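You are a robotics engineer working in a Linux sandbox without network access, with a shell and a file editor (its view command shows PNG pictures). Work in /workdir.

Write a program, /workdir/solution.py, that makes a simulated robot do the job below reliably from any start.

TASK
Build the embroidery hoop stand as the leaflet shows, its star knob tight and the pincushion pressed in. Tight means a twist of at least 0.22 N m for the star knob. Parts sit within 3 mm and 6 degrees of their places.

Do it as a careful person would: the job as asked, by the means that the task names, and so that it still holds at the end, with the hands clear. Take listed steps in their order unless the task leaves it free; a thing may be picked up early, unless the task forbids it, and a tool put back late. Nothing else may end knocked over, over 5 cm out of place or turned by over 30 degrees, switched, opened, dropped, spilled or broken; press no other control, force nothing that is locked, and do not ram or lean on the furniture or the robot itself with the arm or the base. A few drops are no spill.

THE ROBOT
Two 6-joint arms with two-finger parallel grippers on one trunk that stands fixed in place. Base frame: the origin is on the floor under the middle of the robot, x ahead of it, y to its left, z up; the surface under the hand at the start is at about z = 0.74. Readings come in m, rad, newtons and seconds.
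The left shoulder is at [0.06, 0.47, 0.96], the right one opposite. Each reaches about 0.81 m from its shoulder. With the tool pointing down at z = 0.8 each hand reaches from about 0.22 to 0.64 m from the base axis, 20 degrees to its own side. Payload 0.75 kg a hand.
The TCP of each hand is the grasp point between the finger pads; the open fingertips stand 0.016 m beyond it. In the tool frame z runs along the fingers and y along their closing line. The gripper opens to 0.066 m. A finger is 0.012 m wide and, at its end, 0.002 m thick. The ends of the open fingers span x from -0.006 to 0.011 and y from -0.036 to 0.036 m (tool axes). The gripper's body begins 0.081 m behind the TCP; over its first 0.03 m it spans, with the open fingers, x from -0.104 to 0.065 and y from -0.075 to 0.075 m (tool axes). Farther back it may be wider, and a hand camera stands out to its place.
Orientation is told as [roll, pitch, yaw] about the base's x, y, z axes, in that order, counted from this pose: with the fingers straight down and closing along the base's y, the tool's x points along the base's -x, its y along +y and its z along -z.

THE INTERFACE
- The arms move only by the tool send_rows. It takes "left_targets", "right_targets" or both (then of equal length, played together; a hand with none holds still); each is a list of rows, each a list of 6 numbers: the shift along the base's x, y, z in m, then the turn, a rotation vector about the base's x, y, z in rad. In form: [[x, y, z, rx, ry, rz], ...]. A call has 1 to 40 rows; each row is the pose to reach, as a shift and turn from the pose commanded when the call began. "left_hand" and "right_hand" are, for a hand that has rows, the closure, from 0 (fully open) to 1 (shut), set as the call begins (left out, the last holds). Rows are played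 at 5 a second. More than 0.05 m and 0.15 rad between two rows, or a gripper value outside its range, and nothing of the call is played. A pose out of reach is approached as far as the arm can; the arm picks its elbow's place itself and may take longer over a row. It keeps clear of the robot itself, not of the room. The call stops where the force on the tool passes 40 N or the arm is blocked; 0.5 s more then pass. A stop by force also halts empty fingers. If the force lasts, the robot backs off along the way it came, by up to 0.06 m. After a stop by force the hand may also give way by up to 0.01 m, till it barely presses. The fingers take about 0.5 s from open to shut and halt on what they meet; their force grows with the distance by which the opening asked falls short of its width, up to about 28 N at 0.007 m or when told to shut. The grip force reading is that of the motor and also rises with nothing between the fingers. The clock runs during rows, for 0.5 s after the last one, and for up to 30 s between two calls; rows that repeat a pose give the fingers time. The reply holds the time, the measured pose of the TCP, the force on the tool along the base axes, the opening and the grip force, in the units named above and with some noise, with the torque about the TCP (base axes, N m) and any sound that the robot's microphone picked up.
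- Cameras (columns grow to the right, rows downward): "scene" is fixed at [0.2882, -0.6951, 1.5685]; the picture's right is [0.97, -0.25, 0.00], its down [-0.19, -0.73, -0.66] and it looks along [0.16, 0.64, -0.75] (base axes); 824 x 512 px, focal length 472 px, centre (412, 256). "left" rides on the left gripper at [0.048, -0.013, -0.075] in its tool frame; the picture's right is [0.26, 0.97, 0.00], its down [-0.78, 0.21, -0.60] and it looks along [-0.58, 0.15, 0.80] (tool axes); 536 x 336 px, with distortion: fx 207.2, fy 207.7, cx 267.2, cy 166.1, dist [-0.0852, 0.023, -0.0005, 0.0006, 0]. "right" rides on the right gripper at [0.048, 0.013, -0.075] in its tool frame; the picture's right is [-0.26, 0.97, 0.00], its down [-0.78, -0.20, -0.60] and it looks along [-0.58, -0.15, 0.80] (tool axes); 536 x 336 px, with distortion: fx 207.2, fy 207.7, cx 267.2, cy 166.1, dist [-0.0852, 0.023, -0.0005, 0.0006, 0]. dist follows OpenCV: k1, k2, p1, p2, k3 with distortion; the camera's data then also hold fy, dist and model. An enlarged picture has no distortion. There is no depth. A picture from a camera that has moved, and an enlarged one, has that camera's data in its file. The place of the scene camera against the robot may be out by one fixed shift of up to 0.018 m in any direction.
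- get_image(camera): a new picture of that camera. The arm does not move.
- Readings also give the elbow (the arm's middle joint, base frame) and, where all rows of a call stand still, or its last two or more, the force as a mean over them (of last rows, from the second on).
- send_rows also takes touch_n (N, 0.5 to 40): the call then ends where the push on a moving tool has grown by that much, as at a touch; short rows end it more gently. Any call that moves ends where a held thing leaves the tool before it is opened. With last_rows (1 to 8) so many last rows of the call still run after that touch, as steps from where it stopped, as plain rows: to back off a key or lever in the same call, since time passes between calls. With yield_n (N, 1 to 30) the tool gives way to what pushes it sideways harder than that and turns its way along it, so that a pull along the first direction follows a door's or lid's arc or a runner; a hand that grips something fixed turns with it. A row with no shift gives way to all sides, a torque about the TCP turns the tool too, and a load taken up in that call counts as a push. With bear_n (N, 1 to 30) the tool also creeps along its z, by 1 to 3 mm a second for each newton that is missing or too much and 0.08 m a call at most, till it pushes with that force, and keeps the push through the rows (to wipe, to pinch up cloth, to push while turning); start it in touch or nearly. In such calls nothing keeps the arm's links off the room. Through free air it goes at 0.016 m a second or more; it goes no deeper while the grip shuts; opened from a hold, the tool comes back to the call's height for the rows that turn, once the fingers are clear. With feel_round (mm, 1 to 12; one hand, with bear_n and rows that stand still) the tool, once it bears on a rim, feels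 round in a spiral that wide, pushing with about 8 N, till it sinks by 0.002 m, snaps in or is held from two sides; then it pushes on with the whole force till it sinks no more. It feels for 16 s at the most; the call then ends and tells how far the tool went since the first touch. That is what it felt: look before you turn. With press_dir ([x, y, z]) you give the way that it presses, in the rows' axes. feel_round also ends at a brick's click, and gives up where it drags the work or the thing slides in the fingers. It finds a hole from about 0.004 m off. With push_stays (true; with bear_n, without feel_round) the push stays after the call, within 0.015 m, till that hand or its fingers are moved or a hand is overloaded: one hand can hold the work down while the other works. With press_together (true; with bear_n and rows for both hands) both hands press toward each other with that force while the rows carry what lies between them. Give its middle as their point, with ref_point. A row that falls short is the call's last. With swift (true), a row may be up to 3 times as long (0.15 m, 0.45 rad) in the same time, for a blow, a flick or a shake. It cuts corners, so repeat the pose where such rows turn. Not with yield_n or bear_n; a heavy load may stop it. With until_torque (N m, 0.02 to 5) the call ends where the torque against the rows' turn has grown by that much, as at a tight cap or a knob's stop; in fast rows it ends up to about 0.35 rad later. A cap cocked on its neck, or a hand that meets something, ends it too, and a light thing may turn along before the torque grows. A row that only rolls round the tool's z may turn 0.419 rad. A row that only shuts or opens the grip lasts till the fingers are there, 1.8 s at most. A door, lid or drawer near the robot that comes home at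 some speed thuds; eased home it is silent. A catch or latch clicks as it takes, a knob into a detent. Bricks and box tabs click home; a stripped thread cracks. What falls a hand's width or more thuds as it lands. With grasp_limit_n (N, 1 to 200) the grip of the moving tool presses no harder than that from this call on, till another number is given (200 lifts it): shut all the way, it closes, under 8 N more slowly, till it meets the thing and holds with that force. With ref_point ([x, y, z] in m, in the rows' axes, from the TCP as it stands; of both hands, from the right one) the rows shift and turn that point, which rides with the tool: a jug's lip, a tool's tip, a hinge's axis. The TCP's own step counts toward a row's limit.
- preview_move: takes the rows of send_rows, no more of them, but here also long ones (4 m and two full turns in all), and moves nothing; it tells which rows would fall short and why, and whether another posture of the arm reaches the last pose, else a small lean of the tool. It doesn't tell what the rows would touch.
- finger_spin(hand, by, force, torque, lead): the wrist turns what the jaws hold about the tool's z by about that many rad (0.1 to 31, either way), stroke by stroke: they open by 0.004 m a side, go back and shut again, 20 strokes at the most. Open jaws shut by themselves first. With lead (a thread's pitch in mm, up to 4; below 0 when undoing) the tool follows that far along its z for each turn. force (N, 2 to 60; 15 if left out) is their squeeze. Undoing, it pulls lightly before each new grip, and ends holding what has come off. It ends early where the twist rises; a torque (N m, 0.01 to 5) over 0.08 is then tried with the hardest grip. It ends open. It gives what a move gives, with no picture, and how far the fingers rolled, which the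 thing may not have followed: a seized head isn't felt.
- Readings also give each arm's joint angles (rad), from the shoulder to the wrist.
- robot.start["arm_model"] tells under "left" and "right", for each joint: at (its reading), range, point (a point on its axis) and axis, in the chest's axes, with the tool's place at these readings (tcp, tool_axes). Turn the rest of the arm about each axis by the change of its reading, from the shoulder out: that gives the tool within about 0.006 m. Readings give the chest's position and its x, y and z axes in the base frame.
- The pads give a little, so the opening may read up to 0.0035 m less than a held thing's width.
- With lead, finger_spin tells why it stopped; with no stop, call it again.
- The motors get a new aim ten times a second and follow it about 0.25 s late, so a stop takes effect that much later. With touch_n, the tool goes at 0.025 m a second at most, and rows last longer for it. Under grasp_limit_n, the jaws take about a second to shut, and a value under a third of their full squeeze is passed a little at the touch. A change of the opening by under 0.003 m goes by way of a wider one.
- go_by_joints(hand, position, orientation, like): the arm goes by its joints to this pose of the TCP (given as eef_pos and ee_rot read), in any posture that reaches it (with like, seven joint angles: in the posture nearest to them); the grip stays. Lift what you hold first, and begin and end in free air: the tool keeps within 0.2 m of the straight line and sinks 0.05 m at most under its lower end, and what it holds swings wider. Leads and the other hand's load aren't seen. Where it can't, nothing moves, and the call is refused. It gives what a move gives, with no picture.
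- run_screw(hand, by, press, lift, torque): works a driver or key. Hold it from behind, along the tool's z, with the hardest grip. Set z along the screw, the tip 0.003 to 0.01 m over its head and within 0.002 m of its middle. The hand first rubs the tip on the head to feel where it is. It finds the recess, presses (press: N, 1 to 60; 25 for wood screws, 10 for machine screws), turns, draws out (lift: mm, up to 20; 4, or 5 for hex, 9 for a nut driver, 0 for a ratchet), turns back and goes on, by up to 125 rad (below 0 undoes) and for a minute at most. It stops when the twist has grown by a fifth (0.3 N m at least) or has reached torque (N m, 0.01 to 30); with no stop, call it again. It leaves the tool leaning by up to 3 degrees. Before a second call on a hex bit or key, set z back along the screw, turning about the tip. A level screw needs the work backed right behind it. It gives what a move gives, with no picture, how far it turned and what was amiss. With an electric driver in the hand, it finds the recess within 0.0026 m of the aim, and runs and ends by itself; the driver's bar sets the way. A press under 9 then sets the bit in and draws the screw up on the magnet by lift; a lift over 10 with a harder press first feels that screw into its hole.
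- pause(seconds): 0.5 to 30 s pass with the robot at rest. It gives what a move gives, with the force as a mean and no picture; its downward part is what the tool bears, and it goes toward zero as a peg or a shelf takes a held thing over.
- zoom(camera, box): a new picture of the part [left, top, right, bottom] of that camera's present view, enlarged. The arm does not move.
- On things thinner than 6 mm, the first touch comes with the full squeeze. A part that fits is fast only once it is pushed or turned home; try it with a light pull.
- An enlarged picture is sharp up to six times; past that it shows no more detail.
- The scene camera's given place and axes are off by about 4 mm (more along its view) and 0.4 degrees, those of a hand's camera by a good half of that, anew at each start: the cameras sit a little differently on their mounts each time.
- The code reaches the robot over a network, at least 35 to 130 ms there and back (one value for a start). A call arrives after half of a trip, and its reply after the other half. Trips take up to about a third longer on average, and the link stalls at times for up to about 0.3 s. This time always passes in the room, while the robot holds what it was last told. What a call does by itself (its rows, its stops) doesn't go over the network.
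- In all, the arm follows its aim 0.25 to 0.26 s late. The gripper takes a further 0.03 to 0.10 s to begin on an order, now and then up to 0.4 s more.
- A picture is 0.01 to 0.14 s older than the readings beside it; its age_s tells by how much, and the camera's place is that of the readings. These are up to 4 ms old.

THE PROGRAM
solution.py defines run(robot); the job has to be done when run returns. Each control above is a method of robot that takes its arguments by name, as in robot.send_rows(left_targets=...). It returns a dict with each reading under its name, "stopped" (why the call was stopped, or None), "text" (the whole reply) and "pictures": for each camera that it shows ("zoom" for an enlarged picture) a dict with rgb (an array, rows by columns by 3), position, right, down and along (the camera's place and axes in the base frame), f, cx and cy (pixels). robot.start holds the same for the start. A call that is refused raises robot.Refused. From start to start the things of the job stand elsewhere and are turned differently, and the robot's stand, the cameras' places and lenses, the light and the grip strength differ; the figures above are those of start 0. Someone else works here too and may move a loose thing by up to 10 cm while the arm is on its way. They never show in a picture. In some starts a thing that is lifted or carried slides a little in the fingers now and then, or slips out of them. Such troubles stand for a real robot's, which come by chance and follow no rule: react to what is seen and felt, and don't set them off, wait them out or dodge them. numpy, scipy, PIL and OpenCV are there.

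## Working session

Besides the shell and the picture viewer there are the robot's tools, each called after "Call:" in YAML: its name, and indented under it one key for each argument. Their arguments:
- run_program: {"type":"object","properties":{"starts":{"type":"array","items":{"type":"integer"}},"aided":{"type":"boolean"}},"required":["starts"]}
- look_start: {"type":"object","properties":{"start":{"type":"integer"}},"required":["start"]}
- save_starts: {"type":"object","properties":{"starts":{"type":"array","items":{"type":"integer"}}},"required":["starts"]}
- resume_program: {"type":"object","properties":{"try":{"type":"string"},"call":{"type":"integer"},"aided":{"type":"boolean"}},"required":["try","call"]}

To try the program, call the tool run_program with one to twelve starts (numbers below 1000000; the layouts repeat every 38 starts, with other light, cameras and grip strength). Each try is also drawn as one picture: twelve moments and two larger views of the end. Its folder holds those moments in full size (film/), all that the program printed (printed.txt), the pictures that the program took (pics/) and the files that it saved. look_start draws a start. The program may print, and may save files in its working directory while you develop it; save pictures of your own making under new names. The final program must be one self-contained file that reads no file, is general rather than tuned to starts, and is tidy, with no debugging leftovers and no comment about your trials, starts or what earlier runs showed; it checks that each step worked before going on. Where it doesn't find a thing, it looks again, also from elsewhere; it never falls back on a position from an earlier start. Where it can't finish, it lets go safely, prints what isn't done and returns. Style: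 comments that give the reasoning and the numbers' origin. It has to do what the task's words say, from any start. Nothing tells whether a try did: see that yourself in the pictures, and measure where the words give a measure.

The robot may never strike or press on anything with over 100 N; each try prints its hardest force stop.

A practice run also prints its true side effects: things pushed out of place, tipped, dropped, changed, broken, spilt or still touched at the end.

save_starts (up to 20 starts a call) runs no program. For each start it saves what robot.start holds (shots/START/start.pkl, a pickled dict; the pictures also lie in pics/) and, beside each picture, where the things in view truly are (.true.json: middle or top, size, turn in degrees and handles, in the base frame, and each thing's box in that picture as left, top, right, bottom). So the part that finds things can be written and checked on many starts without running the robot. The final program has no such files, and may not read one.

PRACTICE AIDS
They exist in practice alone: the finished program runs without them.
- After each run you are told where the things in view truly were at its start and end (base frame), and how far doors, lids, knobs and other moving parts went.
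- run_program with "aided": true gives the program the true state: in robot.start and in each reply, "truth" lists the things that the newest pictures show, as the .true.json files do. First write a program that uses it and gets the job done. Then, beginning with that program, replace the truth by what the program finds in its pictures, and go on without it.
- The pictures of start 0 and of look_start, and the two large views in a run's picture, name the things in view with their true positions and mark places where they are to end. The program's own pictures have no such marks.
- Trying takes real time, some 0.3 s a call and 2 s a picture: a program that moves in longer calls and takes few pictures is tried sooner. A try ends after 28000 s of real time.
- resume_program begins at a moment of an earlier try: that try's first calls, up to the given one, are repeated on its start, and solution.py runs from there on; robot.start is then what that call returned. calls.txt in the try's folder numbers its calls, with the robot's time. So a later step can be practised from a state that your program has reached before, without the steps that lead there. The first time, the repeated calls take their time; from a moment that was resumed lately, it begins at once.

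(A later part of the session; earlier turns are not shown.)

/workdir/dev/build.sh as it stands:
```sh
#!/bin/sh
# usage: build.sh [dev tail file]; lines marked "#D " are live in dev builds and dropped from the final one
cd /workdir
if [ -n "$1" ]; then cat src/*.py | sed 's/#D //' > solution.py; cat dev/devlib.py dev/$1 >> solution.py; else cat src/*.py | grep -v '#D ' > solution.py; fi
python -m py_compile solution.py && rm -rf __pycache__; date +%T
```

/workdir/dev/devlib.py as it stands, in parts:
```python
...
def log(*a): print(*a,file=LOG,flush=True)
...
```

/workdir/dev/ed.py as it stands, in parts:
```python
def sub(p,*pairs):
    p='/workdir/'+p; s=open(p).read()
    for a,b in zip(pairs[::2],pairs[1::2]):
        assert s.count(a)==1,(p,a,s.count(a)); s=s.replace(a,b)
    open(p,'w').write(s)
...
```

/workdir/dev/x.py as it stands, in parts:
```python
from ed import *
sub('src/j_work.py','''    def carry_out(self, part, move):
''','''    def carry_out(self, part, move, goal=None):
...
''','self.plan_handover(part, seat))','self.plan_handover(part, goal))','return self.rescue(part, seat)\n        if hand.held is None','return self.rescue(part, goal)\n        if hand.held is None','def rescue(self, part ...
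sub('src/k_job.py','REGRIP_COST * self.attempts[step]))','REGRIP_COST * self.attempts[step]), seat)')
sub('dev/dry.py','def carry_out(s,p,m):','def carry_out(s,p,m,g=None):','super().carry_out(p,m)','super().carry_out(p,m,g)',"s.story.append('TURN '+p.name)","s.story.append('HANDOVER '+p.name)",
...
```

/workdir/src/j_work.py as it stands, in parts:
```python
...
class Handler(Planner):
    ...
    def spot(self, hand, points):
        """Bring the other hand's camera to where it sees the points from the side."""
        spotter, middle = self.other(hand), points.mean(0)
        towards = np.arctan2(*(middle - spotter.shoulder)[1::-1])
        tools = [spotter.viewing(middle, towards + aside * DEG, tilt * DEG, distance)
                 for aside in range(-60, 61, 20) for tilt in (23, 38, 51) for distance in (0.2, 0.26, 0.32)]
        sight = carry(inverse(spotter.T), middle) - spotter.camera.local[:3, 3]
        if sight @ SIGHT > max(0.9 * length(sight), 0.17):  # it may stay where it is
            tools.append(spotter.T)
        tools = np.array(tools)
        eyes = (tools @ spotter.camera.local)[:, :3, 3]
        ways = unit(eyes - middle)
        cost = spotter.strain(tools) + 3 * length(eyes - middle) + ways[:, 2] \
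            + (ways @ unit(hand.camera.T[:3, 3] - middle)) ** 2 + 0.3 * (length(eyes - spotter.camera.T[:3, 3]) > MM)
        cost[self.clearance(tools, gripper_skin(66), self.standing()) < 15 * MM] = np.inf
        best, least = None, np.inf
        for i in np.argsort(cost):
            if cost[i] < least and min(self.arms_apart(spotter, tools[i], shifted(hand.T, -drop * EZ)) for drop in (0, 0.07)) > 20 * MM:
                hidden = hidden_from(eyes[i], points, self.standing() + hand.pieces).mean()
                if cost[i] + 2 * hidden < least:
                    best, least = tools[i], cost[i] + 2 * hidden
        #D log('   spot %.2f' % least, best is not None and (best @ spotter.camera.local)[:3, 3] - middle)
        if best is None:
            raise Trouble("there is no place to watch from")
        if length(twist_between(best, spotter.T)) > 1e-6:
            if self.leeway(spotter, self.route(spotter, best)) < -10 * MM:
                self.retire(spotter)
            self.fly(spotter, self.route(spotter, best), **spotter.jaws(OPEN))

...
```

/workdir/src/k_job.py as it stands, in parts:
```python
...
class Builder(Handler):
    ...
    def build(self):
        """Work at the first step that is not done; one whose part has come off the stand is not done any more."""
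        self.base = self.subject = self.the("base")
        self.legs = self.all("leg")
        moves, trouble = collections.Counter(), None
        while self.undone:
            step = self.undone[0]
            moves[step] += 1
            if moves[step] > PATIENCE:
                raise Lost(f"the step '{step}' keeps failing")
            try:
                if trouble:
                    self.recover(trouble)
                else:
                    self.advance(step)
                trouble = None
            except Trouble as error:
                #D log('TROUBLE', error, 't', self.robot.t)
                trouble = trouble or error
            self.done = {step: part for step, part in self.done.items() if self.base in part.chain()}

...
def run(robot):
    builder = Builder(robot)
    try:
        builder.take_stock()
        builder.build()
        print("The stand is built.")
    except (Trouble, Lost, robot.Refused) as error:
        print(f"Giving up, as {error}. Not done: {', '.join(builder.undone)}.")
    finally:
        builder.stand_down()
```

```bash
cd /workdir/dev; OMP_NUM_THREADS=1 python dry2.py 40 -v 2>&1 | grep -v "approach\|at grip\|gripped" | tail -48 | head -30 | cut -c1-200; cat ../src/e_hand.py
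```

```text
slide [-0.11  0.1   0.    0.    0.    0.  ] cost 17.7 reach [0.54 0.78] ['column']
== carry column cost 0.3 left tilt 10 from [0.4  0.21 0.74] to [0.41 0.01 0.74]  call 0 t 0
slide [-0.11  0.1   0.    0.    0.    0.  ] cost 13.7 reach [0.54 0.78] []
== drag 2.6593742480451543 left tilt 45 call 12 t 0
   dragged [-0.03 -0.03  0.    0.    0.    0.01] [0.0, -0.1, 0.5]
== carry spool cost 2.3 right tilt 40 from [ 0.59 -0.06  0.76] to [0.39 0.14 0.76] gates call 21 t 0
   spot 1.56 [-0.02  0.24  0.1 ]
== carry pincushion cost 0.1 left tilt 0 from [0.37 0.05 0.74] to [0.4  0.22 0.75] gates call 37 t 0
   spot 2.24 [-0.22 -0.1   0.1 ]
== press 20 0.11623090741199815 left tilt 0 call 53 t 0
   spot 3.49 [-0.22 -0.1   0.11]
     push 20 [0.0, -0.1, 0.5] None [389.92 234.02 771.81]
     pulled [-0.02  0.01  6.98] [0.0, -0.1, 0.5]
     base 8.537736462515939e-07 0.0
== carry column cost 0.2 left tilt 10 from [0.41 0.01 0.74] to [0.51 0.17 0.76] gates call 65 t 0
   spot 1.24 [-0.33 -0.05  0.04]
== carry dark arm cost 0.4 left tilt 0 from [0.5  0.44 0.76] to [0.51 0.17 0.8 ] gates call 83 t 0
   spot 1.36 [-0.33 -0.05  0.04]
== carry pale arm cost 0.7 left tilt 10 from [0.43 0.38 0.76] to [0.51 0.17 0.8 ] gates call 99 t 0
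   spot 1.38 [-0.33 -0.05  0.04]
== carry washer cost 9.0 right tilt 40 from [ 0.67 -0.1   0.76] to [0.38 0.04 0.74]  call 113 t 0
== carry washer cost 0.9 left tilt 0 from [0.38 0.04 0.74] to [0.51 0.17 0.81] gates call 123 t 0
   spot 2.84 [-0.2  -0.14  0.1 ]
== carry knob cost 4.5 right tilt 10 from [ 0.52 -0.35  0.74] to [0.38 0.02 0.74]  call 138 t 0
== carry knob cost 0.1 left tilt 0 from [0.38 0.02 0.74] to [0.51 0.17 0.83] gates call 148 t 0
   spot 2.10 [-0.06 -0.23  0.1 ]
== tighten 0.0 left height 7.8 call 161 t 0
== tighten 0.0 left height 6.7 call 172 t 0
== tighten 0.0 left height 5.7 call 183 t 0
   spot 2.56 [-0.2  -0.14  0.1 ]
# ---------------------------------------------------------------- one arm

class Trouble(Exception):
    """A step did not go as meant; the text says how."""


class Moved(Trouble):
    """A thing is not where it was."""

    def __init__(self, body):
        super().__init__(f"the {body.name} is not where it was")
        self.body = body


class Lost(Exception):
    """The job cannot go on; the text says why."""


OPEN = 0.066
TIPS = 16 * MM * EZ  # in the tool's axes
DOWN = np.diag([-1.0, 1, -1])  # the tool's axes at a reading of no turn
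SIGHT = unit(np.array([-0.3, 0, 1]))  # a hand camera's line of sight just clear of the fingertips, in tool axes
UPPER_ARM, FOREARM, WRIST = 0.30585, 0.3, 0.1997  # from arm_model
# Joints here are: waist, lean of the upper arm, bend of the elbow, and the wrist's
# roll, pitch and roll. The limits are arm_model's, less room for corrections; the
# pitch keeps clear of zero, where the two rolls would fall in line.
LOWEST = np.array([-2.0, -1.0, 0.39, -2.6, 0.17, -2.95])
HIGHEST = np.array([2.0, 1.405, 2.6, 2.6, 2.12, 2.95])
# Friction makes a moving joint trail its aim by this much (rad, from steps each way).
BAND = np.array([5.5, 12, 8.5, 2, 1.5, 5]) * 1e-3
STIFFNESS = np.array([150, 330, 300, 60, 140, 21])  # N m/rad, from the joints' give under pressing
ELBOW_CRANK = 0.1955  # rad between the upper arm and the line from shoulder to elbow, from arm_model
SHOULDER, ROLL = np.eye(6)[[1, 5]]
FINE = [1, 3, 4, 5]  # see approach()


def tool_pose(at, bearing, tilt=0.0):
    """The fingers down, then swung by tilt towards the bearing, with the camera on the near side."""
    return pose(turn(EZ * bearing) @ turn(-EY * tilt) @ DOWN, at)


def forearm_axes(waist, lean):
    return Rotation.from_euler("ZY", np.stack([waist, lean], -1)).as_matrix()


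class Hand(Body):
    """An arm with its gripper and camera. Its pose is the best guess of where the tool truly is."""

    def __init__(self, robot, side, pair):
        super().__init__(side, PALM, margin=3 * MM)
        self.robot, self.pair = robot, pair
        start = robot.start
        self.shoulder = np.add(start["chest position"], start["arm_model"][side]["point"][1])
        self.fingers = [(k, Body("finger", shape, parent=self, margin=(0.7 + i) * MM))
                        for k, shapes in FINGER_PIECES.items() for i, shape in enumerate(shapes)]
        self.tips = [body for k, body in self.fingers if body.shape is FINGER_PIECES[k][0]]
        self.held = self.grip = None
        self.errors, self.doubt = np.zeros(22), np.eye(22)  # see flaws()
        self.drift = np.eye(4)  # what the last look showed beyond those errors
        self.command = None
        self.note(start)
        self.told_mount = inverse(self.T) @ camera_pose(start["pictures"][side])
        self.camera = Body(side, local=self.told_mount, parent=self)

    @property
    def pieces(self):
        return [self] + [body for _, body in self.fingers]

    # Kinematics.

    def joints(self, T):
        """The joint angles for one tool pose or a stack of them, elbow up."""
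        wrist = T[..., :3, 3] - WRIST * T[..., :3, 2] - self.shoulder
        waist = np.arctan2(wrist[..., 1], wrist[..., 0])
        bend = np.arccos(np.clip((length(wrist) ** 2 - UPPER_ARM ** 2 - FOREARM ** 2)
                                 / (2 * UPPER_ARM * FOREARM), -1, 1))
        lean = np.arctan2(length(wrist[..., :2]), wrist[..., 2]) \
            - np.arctan2(FOREARM * np.sin(bend), UPPER_ARM + FOREARM * np.cos(bend))
        M = forearm_axes(waist, lean + bend).swapaxes(-1, -2) @ T[..., :3, :3]
        return np.stack([waist, lean, bend, np.arctan2(M[..., 1, 2], M[..., 0, 2]),
                         np.arccos(np.clip(M[..., 2, 2], -1, 1)), np.arctan2(M[..., 2, 1], -M[..., 2, 0])], -1)

    def links(self, q):
        """The places of shoulder, elbow and wrist."""
        upper, fore = (np.sin(a) * heading(q[..., 0]) + np.cos(a) * EZ for a in (q[..., 1:2], q[..., 1:2] + q[..., 2:3]))
        return self.shoulder, self.shoulder + UPPER_ARM * upper, self.shoulder + UPPER_ARM * upper + FOREARM * fore

    def tool(self, q):
        """The tool pose for one set of joint angles or a stack of them."""
        T = np.zeros(q.shape[:-1] + (4, 4)) + np.eye(4)
        T[..., :3, :3] = forearm_axes(q[..., 0], q[..., 1] + q[..., 2]) @ Rotation.from_euler("ZYZ", q[..., 3:]).as_matrix()
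        return shifted(T, self.links(q)[2] + WRIST * T[..., :3, 2])

    def jacobian(self, q, pivot=(0, 0, 0)):
        """How each joint shifts and turns a point given in the tool's axes."""
        T = self.tool(q + 1e-5 * np.eye(7)[:, :6]) @ pose(at=pivot)
        return np.array([twist_between(T[6], moved) for moved in T[:6]]).T * 1e5

    def strain(self, T):
        """For a stack of tool poses, a cost that grows towards the joints' limits and the trunk, and is infinite beyond."""
        q = self.joints_for(T)
        room = np.c_[np.minimum(q - LOWEST, HIGHEST - q), np.ones(len(q))]
        near = (room.min(1) > 0) & (T[:, 0, 3] - 0.13 * T[:, 0, 2].clip(0) < 0.31)
        if near.any():
            P = carry(self.tool(q[near]), gripper_skin(66)[::4, :3])
            room[near, 6] = TRUNK.distance(P.reshape(-1, 3)).reshape(len(P), -1).min(1) - 14 * MM
        cost = np.maximum(1 - room / [0.3, 0.12, 0.45, 0.6, 0.38, 0.2, 0.015], 0) ** 2 @ [1, 2, 2, 1, 2, 2, 3]
        return np.where(room.min(1) > 0, cost, np.inf)

    def raised(self, T, by):
        """Tool poses lifted by so much, and drawn in as far as the reach demands."""
        T = shifted(T, by * EZ)
        for _ in range(6):
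            q = self.joints_for(T)
            excess = (UPPER_ARM + FOREARM) * (np.cos(q[..., 2] / 2) - np.cos(LOWEST[2] / 2))
            if excess.max() < 0.5 * MM:
                break
            T[..., :3, 3] -= heading(q[..., 0]) * np.maximum(excess, 0)[..., None]
        return T

    def viewing(self, target, bearing, tilt, distance):
        """The tool pose whose camera has the target in plain sight at this distance."""
        R = tool_pose(0, bearing, tilt)[:3, :3]
        return pose(R, target - R @ (self.camera.local[:3, 3] + distance * SIGHT))

    # From the readings to the true pose.

    def flaws(self, q, errors):
        """The stand's pose, the joints' misreadings at q, and the tool's seat on the wrist.

        The 22 errors count in their typical sizes. A joint misreads by its zero
        and by its give under the weight that it bears.
        """
        _, lean, bend, roll, pitch, _ = np.moveaxis(q, -1, 0)
        out, up = np.sin(lean + bend), np.cos(lean + bend)
        give = errors[17:] * DEG
        misreading = errors[:6] * 2 * DEG + np.stack([
            0 * out, give[0] * np.sin(lean) + give[1] * out, give[2] * out,
            give[3] * out * np.sin(roll) * np.sin(pitch),
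            give[4] * (up * np.sin(pitch) + out * np.cos(roll) * np.cos(pitch)), 0 * out], -1)
        stand = nudged(pose(at=self.shoulder), np.r_[errors[6:11], 0] * spread(14, 0.5, 0, 8)) @ pose(at=-self.shoulder)
        return stand, misreading, nudged(np.eye(4), errors[11:17] * spread(4, 1))

    @property
    def root(self):
        """Where the shoulder truly is."""
        return carry(self.flaws(self.q, self.errors)[0], self.shoulder)

    def truly(self, q, errors):
        stand, misreading, seat = self.flaws(q, errors)
        return stand @ self.tool(q + misreading) @ seat

    def joints_for(self, T):
        """The joints' readings at which the tool truly is at T (or at each of a stack)."""
        stand, _, seat = self.flaws(self.q, self.errors)
        q = self.joints(inverse(stand) @ T @ inverse(seat @ self.drift))
        return q - self.flaws(q - self.flaws(q, self.errors)[1], self.errors)[1]

    def effects(self, q):
        T = self.truly(q, self.errors)
        return np.array([twist_between(T, self.truly(q, self.errors + step)) for step in np.eye(22) / 100]).T * 100

    def learn(self, q, seen, covariance):
        """One Kalman step on the errors; what they leave unexplained is about 0.7 mm and 0.2 degrees."""
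        A = self.effects(q)
        gain = self.doubt @ A.T @ np.linalg.inv(A @ self.doubt @ A.T + covariance + np.diag(spread(0.7, 0.2) ** 2))
        self.errors = self.errors + gain @ twist_between(self.truly(q, self.errors), seen)
        self.doubt = self.doubt - gain @ A @ self.doubt

    def uncertainty(self, q):
        A = self.effects(q)
        return np.sqrt(np.diag(A @ self.doubt @ A.T) + spread(1.2, 0.35) ** 2)

    def pose_at(self, q):
        return self.truly(q, self.errors) @ self.drift

    def stand_at(self, q):
        self.q, self.local = q, self.pose_at(q)

    def place_at(self, read):
        """Angles are read in steps of 0.1 degree and places in steps of 0.1 mm: take both together."""
        steps = spread(0.1, 0.1)
        A = np.vstack([self.jacobian(self.angles) / steps[:, None], np.eye(6) / steps[3]])
        lack = np.r_[twist_between(self.tool(self.angles), read) / steps, np.zeros(6)]
        self.stand_at(self.angles + np.linalg.lstsq(A, lack, rcond=None)[0])

    def believe(self):
        """Keep the pose that a fit has just given this hand."""
        self.drift = inverse(self.truly(self.q, self.errors)) @ self.local

    def note(self, reply):
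        self.reply = reply
        self.width = float(np.clip(reply[self.name + "_gripper_width"], 0, OPEN))
        for k, finger in self.fingers:
            finger.local = pose(at=EY * k * self.width / 2)
        waist, lean, _, bend, roll, pitch, spin = reply[self.name + "_joint angles"]
        k = -np.sign(self.shoulder[1])  # the left arm counts like a mirror image of the right
        self.angles = np.array([k * waist, lean + ELBOW_CRANK, bend - ELBOW_CRANK, k * roll, pitch, k * spin])
        axes = Rotation.from_euler("xyz", reply[self.name + "_ee_rot"]).as_matrix() @ DOWN
        self.place_at(pose(axes, reply[self.name + "_eef_pos"]))

    # Moving.

    def aim(self, q, way=0):
        """The command that brings the joints to q against friction, and against their sag (rad, from steps each way)."""
        return self.tool(q + BAND * way - [0, 0.0065 + 0.02 * np.sin(q[1]), 0.01, 0, 0, 0])

    def anchor(self):
        """Rows count from the commanded pose, which is not told: command a known one, right here."""
        self.command = self.aim(self.q)
        try:
            self.note(self.robot.go_by_joints(
                hand=self.name, position=self.command[:3, 3].tolist(), like=self.reply[self.name + "_joint angles"],
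                orientation=Rotation.from_matrix(self.command[:3, :3] @ DOWN).as_euler("xyz").tolist()))
        except self.robot.Refused:
            #D log('anchor refused', traceback.format_exc()[-200:])
            self.command = self.tool(self.q)  # which it is after most stops

    def send(self, commands, may_stop=False, **options):
        """Play the commands, and tell whether the robot stopped them, as it may if so allowed."""
        if self.command is None:
            self.anchor()
        rows, last = [], self.command
        for T in commands:
            twist = twist_between(last, T)
            n = int(max(length(twist[:3]) / 0.048, length(twist[3:]) / 0.145)) + 1
            rows += [nudged(last, twist * (i + 1) / n) for i in range(n)]
            last = T
        while rows:
            twists = (twist_between(self.command, T) for T in rows[:40])
            batch = [twist.tolist() for twist in itertools.takewhile(lambda twist: length(twist[3:]) < 2.95, twists)]
            self.note(self.robot.send_rows(**{self.name + "_targets": batch}, **options))
            self.command, rows, stopped = rows[len(batch) - 1], rows[len(batch):], self.reply["stopped"]
            #D dump('sent', self.name, self.joints(self.command), self.q, self.angles, self.reply[self.name + '_wrist_force'], self.reply[self.name + '_torque'], self.reply['stopped'], options); told(self.reply) and log('   TOLD', told(self.reply))
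            if stopped or "bear_n" in options:  # the robot then resets the commands of both arms
                for hand in self.pair:
                    hand.command = None
            if self.held and not self.holds():
                raise Trouble(f"the {self.held.name} has slipped out of the fingers")
            if stopped and not may_stop:
                raise Trouble(f"the {self.name} arm stopped: {stopped}")
            if stopped:
                return True
        return False

    def drive(self, path, **options):
        """Take the joints along the path and let them settle; then slacken their aims, or they would creep on."""
        commands, last, way = [], self.q, 0
        for q in path:
            way = np.clip(way + (q - last) / 1e-3, -1, 1)
            commands.append(self.aim(q, way))
            last = q
        if last[2] < 0.1 or abs(last[5]) > 3.08:
            raise Trouble(f"the {self.name} arm does not reach there")
        self.send(commands + commands[-1:] * 2 + [self.aim(last)], **options)
        if np.abs(self.q - last).max() > 0.12:  # far more than friction and load account for
            self.command = None
            raise Trouble(f"the {self.name} arm does not get there")

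    def follow(self, path, **options):
        joints = self.joints_for(np.array(path))
        joints[:, 4] = np.minimum(joints[:, 4], HIGHEST[4] + 0.03)  # a path may bulge beyond its ends
        self.drive(joints, **options)

    def line(self, T, step=10 * MM, **options):
        """Move straight to T, by about step a row and slowest at the end."""
        twist = twist_between(self.T, T)
        n = int(max(length(twist[:3]), 0.15 * length(twist[3:])) / step) + 2
        self.follow([nudged(self.T, twist * (1 - left ** 1.3)) for left in np.linspace(1, 0, n + 1)[1:]], **options)

    def rise(self, by, step=10 * MM, **options):
        self.line(self.raised(self.T, by), step, **options)

    def by_wrist(self, q, pivot):
        """Joint angles that put the pivot where q does while waist and elbow stay as they are, and the lean that costs."""
        J, step = self.jacobian(q, pivot), self.q - q
        step[FINE] -= np.linalg.solve(J[[0, 1, 2, 5]][:, FINE], (J @ step)[[0, 1, 2, 5]])
        return q + step, length((J @ step)[3:])

    def approach(self, T, pivot=(0, 0, 0), beyond=0.0, lift=5 * MM):
        """Come down on T from just above it, and go on beyond; the pivot (tool's axes) lands within about 0.6 mm.

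        The big joints stick and then jump by millimetres, the wrist hardly does. So
        waist and elbow stay stuck, the wrist aims, and the shoulder alone goes down.
        """
        ideal = self.joints_for(T)
        up = SHOULDER / self.jacobian(ideal, pivot)[2, 1]
        for tries_left in (2, 1, 0):
            q, lean = self.by_wrist(ideal, pivot)
            clear = self.q + SHOULDER * min((q + lift * up - self.q)[1], 0)
            if lean < 0.8 * DEG or not tries_left:
                break
            if (self.T - T)[2, 3] < 1.5 * MM:
                self.drive([self.q + lift * up])
            self.line(self.pose_at(ideal + lift * up))
        #D log('       approach lean %.2f after %d' % (lean / DEG, 2 - tries_left))
        q = ideal + (q - ideal) * min(2 * DEG / lean, 1)
        top = (clear - q)[1] / up[1]
        self.drive([clear] + [q + height * up for height in (top, *np.linspace(top, -beyond, int((top + beyond) / (3 * MM)) + 2))])
        return q - beyond * up

    def wriggle(self, q, pivot, radius):
        """Keep bearing down as at q, while the wrist rubs the pivot round in a spiral."""
        steer = np.linalg.inv(self.jacobian(q, pivot)[[0, 1, 5], 3:])
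        sizes = np.interp(np.arange(15), [0, 10, 14], [0.3, 1, 0])
        self.drive([q] + [q + np.r_[0, 0, 0, steer @ (size * (radius * heading(1.1 * k) + 1.5 * DEG * np.sin(1.7 * k) * EZ))]
                          for k, size in enumerate(sizes)])

    def feel_round(self):
        self.send([self.aim(self.q)] * 2, may_stop=True, bear_n=4, feel_round=4, press_dir=[0, 0, -1])

    def pressing(self, q, force):
        """The command that presses the fingers straight down at q; a mere shift would also push sideways."""
        give = -force * self.jacobian(q, TIPS)[2] / STIFFNESS
        return self.aim(q + give, np.clip(give / 2e-3, -1, 1))

    def push(self, force):
        self.send([self.pressing(self.q, force * min(k / 6, 1)) for k in range(1, 12)], may_stop=True)
        #D log('     push %d' % force, self.reply[self.name + '_wrist_force'], self.reply['stopped'], self.T[:3, 3] / MM)
        self.drive([self.q])

    def twist(self, q, by, force):
        """Turn clockwise from q while bearing down."""
        self.send([self.pressing(q + roll * ROLL, force) for roll in np.linspace(0, by, int(by / 0.14) + 2)[1:]])

    def torque(self):
        """What resists a clockwise turn, the wrist's own friction included."""
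        return -self.tool(self.q)[:3, 2] @ self.reply[self.name + "_torque"]

    def holds(self):
        return self.width > self.grip.width / 4

    def set_jaws(self, width):
        self.send([self.aim(self.q)] * 2, **self.jaws(width))

    def jaws(self, width):
        """The option that opens the jaws so far as a move begins."""
        return {self.name + "_hand": float(np.clip(1 - width / OPEN, 0, 1))}
```

```bash
cd /workdir/dev; OMP_NUM_THREADS=1 python dry2.py 40 -v 2>&1 | grep -v "approach\|at grip\|gripped" | tail -14 | cut -c1-200
cat > /tmp/e.py <<'E'
from ed import *
sub('src/j_work.py','for tilt in (23, 38, 51) for distance in (0.2, 0.26, 0.32)]','for tilt in (23, 38, 51) for distance in (0.2, 0.26, 0.32, 0.42)]')
E
PYTHONPATH=. python /tmp/e.py;  OMP_NUM_THREADS=1 python dry2.py 40 -v 2>&1 | grep -v "approach\|at grip\|gripped" | tail -6 | cut -c1-200
```

```text
   spot 2.31 [-0.19 -0.15  0.1 ]
== carry leg cost 5.4 left tilt 50 from [ 0.49 -0.13  0.74] to [0.57 0.17 0.8 ] gates call 209 t 0
   spot 2.66 [-0.09 -0.28  0.12]
== carry leg cost 5.4 right tilt 55 from [ 0.49 -0.19  0.74] to [0.45 0.18 0.8 ] gates call 223 t 0
   spot 2.28 [0.03 0.24 0.1 ]
== carry leg cost 3.6 right tilt 50 from [ 0.49 -0.25  0.74] to [0.5  0.12 0.8 ] gates call 238 t 0
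   spot 2.41 [-0.03  0.3   0.1 ]
== carry inner hoop cost 0.2 left tilt 0 from [0.61 0.41 0.76] to [0.51 0.17 0.88] gates call 251 t 0
   spot 1.64 [-0.06 -0.23  0.1 ]
== carry outer hoop cost 7.2 right tilt 20 from [ 0.65 -0.23  0.75] to [ 0.48 -0.11  0.76]  call 265 t 0
== carry outer hoop cost 2.3 left tilt 40 from [ 0.48 -0.11  0.76] to [0.51 0.17 0.89] gates call 276 t 0
   spot inf False
TROUBLE there is no place to watch from t 0
40 t=766 cpu 24: slide [-0.11  0.1   0.  ] [0.54 0.79], column* L10/0, slide [-0.11  0.1   0.  ] [0.54 0.79], spool R40/2, pincus L0/0, column L10/0, dark a L0/0, pale a L10/1, washer* R40/9, washer L
== carry inner hoop cost 0.2 left tilt 0 from [0.61 0.41 0.76] to [0.51 0.17 0.88] gates call 251 t 0
   spot 1.64 [-0.06 -0.23  0.1 ]
== carry outer hoop cost 7.2 right tilt 20 from [ 0.65 -0.23  0.75] to [ 0.48 -0.11  0.76]  call 265 t 0
== carry outer hoop cost 2.3 left tilt 40 from [ 0.48 -0.11  0.76] to [0.51 0.17 0.89] gates call 276 t 0
   spot 3.53 [-0.1  -0.38  0.16]
40 t=777 cpu 23: slide [-0.11  0.1   0.  ] [0.54 0.79], column* L10/0, slide [-0.11  0.1   0.  ] [0.54 0.79], spool R40/2, pincus L0/0, column L10/0, dark a L0/0, pale a L10/1, washer* R40/9, washer L
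```

```bash
cd /workdir/dev; cat > /tmp/e.py <<'E'
from ed import *
sub('src/k_job.py','''            except Trouble as error:
                #D log('TROUBLE\'''','''            except (Trouble, self.robot.Refused) as error:
                #D log('TROUBLE\'''',
'''    except (Trouble, Lost, robot.Refused) as error:
        print(f"Giving up, as {error}. Not done: {', '.join(builder.undone)}.")''','''    except Exception as error:  # whatever it is, the hands still have to let go
        print(f"Giving up: {error}. Not done: {', '.join(builder.undone)}.")''')
E
PYTHONPATH=. python /tmp/e.py; cat e9.py; cat devlib.py; cat o.sh; cat d.py
```

```text
LIMIT=2200
def run(robot):
    c=Builder(Spy(robot)); log(time.strftime('%T')); c.robot.limit=LIMIT
    try:
        with slot(5): c.take_stock()
        c.build(); log('BUILT')
    except (Lost,Trouble) as e: log('GAVE UP',repr(e),c.undone[:1])
    except Exception: log('FAILED',traceback.format_exc()[-900:])
    c.robot.limit=1e9; c.stand_down()
    if not c.undone: verdict(c)
    log('END',c.robot.t,'calls',c.robot.calls,'pics',c.robot.n,'cpu %.0f'%time.process_time(),time.strftime('%T'),'mem',resource.getrusage(0).ru_maxrss//1024)
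import pickle, time, traceback
np.set_printoptions(precision=2, suppress=True, linewidth=200)
LOG=open('log.txt','a')
def log(*a): print(*a,file=LOG,flush=True)
NSHOW=[0]
def show(fit,views,label):
    ims=[]
    for view in views:
        m=(255*(view.rgb/255.)**.7).astype('uint8')
        for t in fit.traces:
            if t.view is not view: continue
            P,gap,cr=t.match(0.6); uv=view.project(P)[0]; k=max(1,int(1/max(np.median(t.share)*1.5,.1)))
            for (u,v),c in list(zip(uv,cr))[::k]: cv2.circle(m,(int((u-.5)*16),int((v-.5)*16)),10,(0,255,0) if c>.4 else (0,120,255),-1,cv2.LINE_AA,4)
        if view.camera.T[2,1]>0: m=m[::-1,::-1]
        ims.append(cv2.resize(m,(536,332)))
    if len(ims)>2: ims+=[0*ims[0]]*(len(ims)%2); m=np.vstack([np.hstack(ims[i:i+2]) for i in range(0,len(ims),2)])
    else: m=np.hstack(ims)
    NSHOW[0]+=1; cv2.imwrite('v%03d.jpg'%NSHOW[0],m[...,::-1],[cv2.IMWRITE_JPEG_QUALITY,92]); print('v%d'%NSHOW[0],end='',file=LOG)
KIND={'hoop stand base':'base','round column':'column','dark cross arm':'dark arm','pale cross arm':'pale arm','thick washer':'washer','rose cotton spool':'spool','lugged inner hoop':'inner hoop','dark outer hoop':'outer hoop','hoop leg':'leg','star knob':'knob','pincushion':'pincushion','hoop parts board':'board','leg parts board':'board'}
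def true_body(t):
    T=upright([t['centre'][0],t['centre'][1],t['foot_top_z'][0]],t['yaw']*DEG)
    if t['name']=='dark outer hoop': T=T@upright([0,-5.5*MM,0],np.pi)
    return Body(KIND[t['name']],SHAPES[KIND[t['name']]],T)
def dump(*a):
    with open('dump.pkl','ab') as f: pickle.dump(a,f)
import re
SEEN=collections.Counter()
def told(r):
    s=' | '.join(l for l in r['text'].splitlines() if not l.startswith(('left_','right_','chest','time_s'))); k=re.sub(r'[-\d.]+|left|right','',s); SEEN[k]+=1
    return s if SEEN[k]<5 else ''
TRUTH={}
class Spy:
    def __init__(s,r): s.r=r; s.n=0; s.calls=0; s.t=0; s.limit=1e9
    def __getattr__(s,k):
        if k not in ('send_rows','go_by_joints','finger_spin','pause','get_image'): return getattr(s.r,k)
        def f(**a):
            if s.t>s.limit: s.limit+=60; raise Lost('out of dev time')
            s.calls+=1; r=getattr(s.r,k)(**a); s.t=r.get('time_s',s.t); return r
        return f
    def zoom(s,**k):
        r=s.r.zoom(**k); s.n+=1; s.calls+=1; tr=[t for t in r.get('truth') or [] if t['name'] in KIND]
        for t in tr:
            if set(t)-{'name','centre','size','yaw','tilt','foot_top_z','box'} and SEEN[t['name']]<2: SEEN[t['name']]+=1; log('TRUTH',t)
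        LAST['log']=LAST.get('log',[])[-6:]+[tr]; LAST['truth']=list({(t['name'],*np.round(np.array(t['centre'])/.004)):t for x in LAST['log'] for t in x}.values())
        dump('truth',s.calls,s.t,[(t['name'],t['centre'],t['yaw'],t['tilt']) for t in tr])
        for t in tr: TRUTH[t['name'],round(t['centre'][1]/.03) if t['name']=='hoop leg' else 0]=t
        return r
def tell(c,what,hand,seat): log('     '+what,(c.offset(hand.held,seat)/spread(1,1))[:3],'F',hand.reply[hand.name+'_wrist_force'],'w %.1f'%(hand.width/MM),'t',hand.reply['time_s'])
Cell.tell=tell
def report(c,views):
    log('brink',c.brink*1000,'views',len(views),'missing',c.missing(),'t',c.hands[1].reply['time_s'],time.strftime('%T'))
    if not TRUTH: return log('; '.join('%s %.2f %s %.0f'%(b.name,b.merit,(b.centre/MM).round(),tilt_of(b.T)/DEG) for b in c.things))
    near=lambda b,m: min([t for t in TRUTH.values() if KIND[t['name']]==b.name],key=lambda t:length((b.centre-m-t['centre'])[:2]))
    m=(c.things[0].centre-near(c.things[0],0)['centre'])*[1,1,0]
    A=np.array([b.centre for b in c.things]); B=np.array([near(b,m)['centre'] for b in c.things]); a,b=A@[1,1j,0],B@[1,1j,0]
    rot=(b[0]-b[1])/(a[0]-a[1]); e=(a-a[:2].mean())*rot/abs(rot)-(b-b[:2].mean()); E=np.c_[e.real,e.imag,(A-B)[:,2]*[x.name!='board' for x in c.things]]
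    log('STOCK','; '.join('%s %.2f'%(b.name,b.merit)+' %s tilt %.0f/%d'%((e/MM).round(),tilt_of(b.T)/DEG,near(b,m)['tilt']) for b,e in zip(c.things,E) if b.merit<SURE or length(e)>3*MM or abs(tilt_of(b.T)/DEG-near(b,m)['tilt'])>2))
import fcntl,ctypes,gc,os,resource
@contextlib.contextmanager
def slot(n=3):
    while True:
        for i in range(n):
            f=open('/tmp/slot%d_%d'%(os.getuid(),i),'w')
            try: fcntl.flock(f,fcntl.LOCK_EX|fcntl.LOCK_NB)
            except OSError: f.close(); continue
            try: yield
            finally: View.slopes.cache_clear(); gc.collect(); ctypes.CDLL('libc.so.6').malloc_trim(0); f.close()
            return
        os.system('sleep 3')
def verdict(c):
    for h in c.hands: c.unblock_scene(h,c.base.points)
    tr=c.robot.r.get_image(camera='scene').get('truth')
    if not tr: return
    tr=[t for t in tr if t['name'] in KIND]; b=[t for t in tr if KIND[t['name']]=='base'][0]; B=inverse(upright((*b['centre'][:2],0),b['yaw']*DEG)); out=[]
    want={'column':(*POST,782),'dark arm':(*POST,807),'pale arm':(*POST,807),'washer':(*POST,817),'spool':(*PIN,784),'pincushion':(*SOCKET,776),'knob':(*POST,830),'leg':(*POST,849),'inner hoop':(*POST,892),'outer hoop':(-35,-5.5,894)}
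    for t in tr:
        k=KIND[t['name']]
        if k not in want: continue
        e=carry(B,t['centre'])/MM-want[k]
        if k=='leg': e=min((e-60*heading(a*np.pi/2) for a in range(4)),key=length)
        st=360/FOLDS.get(k,1e6); y=(t['yaw']-b['yaw']-{'pale arm':90,'outer hoop':180}.get(k,0)+st/2)%st-st/2
        out.append('%s %.1f%s'%(k[:5],length(e),' yaw %.0f tilt %.0f'%(y,t['tilt']) if abs(y)>1.5 or t['tilt']>1 else '')+' BAD'*int(length(e)>3.4 or abs(y)>5))
    log('VERDICT',len(out),'; '.join(out))
NLOOK=[0]; LAST={}
def keep_look(c,name,views,centre,radius,top):
    NLOOK[0]+=1
    pickle.dump(dict(name=name,centre=centre,radius=radius,top=top,casts=c.casts,things=[(b.name,b.T) for b in c.standing()],astray=[(b.name,b.T) for b in c.astray],truth=LAST.get('truth'),
      views=[(cv2.imencode('.png',v.rgb)[1],v.f,v.c,v.camera.name,v.camera.T,np.packbits(v.covered>0)) for v in views]),open('look%02d.pkl'%NLOOK[0],'wb'))
    tr=[t for t in LAST.get('truth') or [] if KIND[t['name']]==name and all(length(b.centre-t['centre'])>.03 for b in c.all(name))]
    log('  LOOK',NLOOK[0],'truth',[(t['centre'],t['tilt']) for t in tr][-2:],'base diff',[(c.all('base')[0].centre-t['centre'])*1000 for t in LAST.get('truth') or [] if KIND[t['name']]=='base' and c.all('base')][-1:])
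#!/bin/sh
# overview of a run: o.sh 024 [starts]
r=$1; shift; ss="$@"; [ -z "$ss" ] && ss=$(ls /workdir/runs | grep "^${r}_" | sed 's/.*start//')
for s in $ss; do echo -n "#### $s "; python /workdir/dev/l.py ${r}_start$s '==|TROUBLE|STOCK|GAVE|FAILED|BUILT|VERDICT|DROP' | awk '/== tighten/{if(!t)print "== tighten..."; t=1; next} {t=0; print}' | sed -E 's/^v[0-9]+//; s/== (carry )?//; s/ call [0-9]+//; s/ cost//; s/ gates/ G/; s/ tilt / /; s/left/L/; s/right/R/; s/ t ([0-9]+)\.?[0-9]*/ @\1/; /VERDICT/{/BAD/!s/(VERDICT [0-9]+).*/\1 ok/}' | cut -c1-260 | tr '\n' ';'; echo; done
import sys,re
def short(l):
    l=re.sub(r'np.float\d\d|array|base diff.*|^v\d+|[\[\](),]',' ',l)
    l=re.sub(r'-?\d+\.\d*',lambda m:('%.0f'%float(m.group()) if abs(float(m.group()))>=2 else ('%.3f'%float(m.group())).rstrip('0').replace('0.','.',1)),l)
    return ' '.join(l.split())
for s in sys.argv[2:]:
    out=['=== '+s]; last=None
    for l in open(f'/workdir/runs/{sys.argv[1]}_start{s}/log.txt'):
        if 'LOOK' in l:
            n,t=short(l)[5:].split(' truth'); 
            if t!=last: out.append('   truth'+t+':'); last=t
        elif 'look_for' in l:
            r=short(l.split('] ',1)[1]).split(' ',2); out[-1]+=' L%s %s |'%(n,'-' if r[2]=='None' else r[2])
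        elif re.search('DROP |TROUBLE|GAVE|FAILED|turn over|== shove|BUILT|VERDICT',l) and 'slipped' not in l: out.append(short(l)[:230]); last=None
    print('\n'.join(o[:260] for o in out))
```

```bash
cd /workdir; cp -r src dev/src_031; sh dev/build.sh e9.py
```

```text
04:30:45
```

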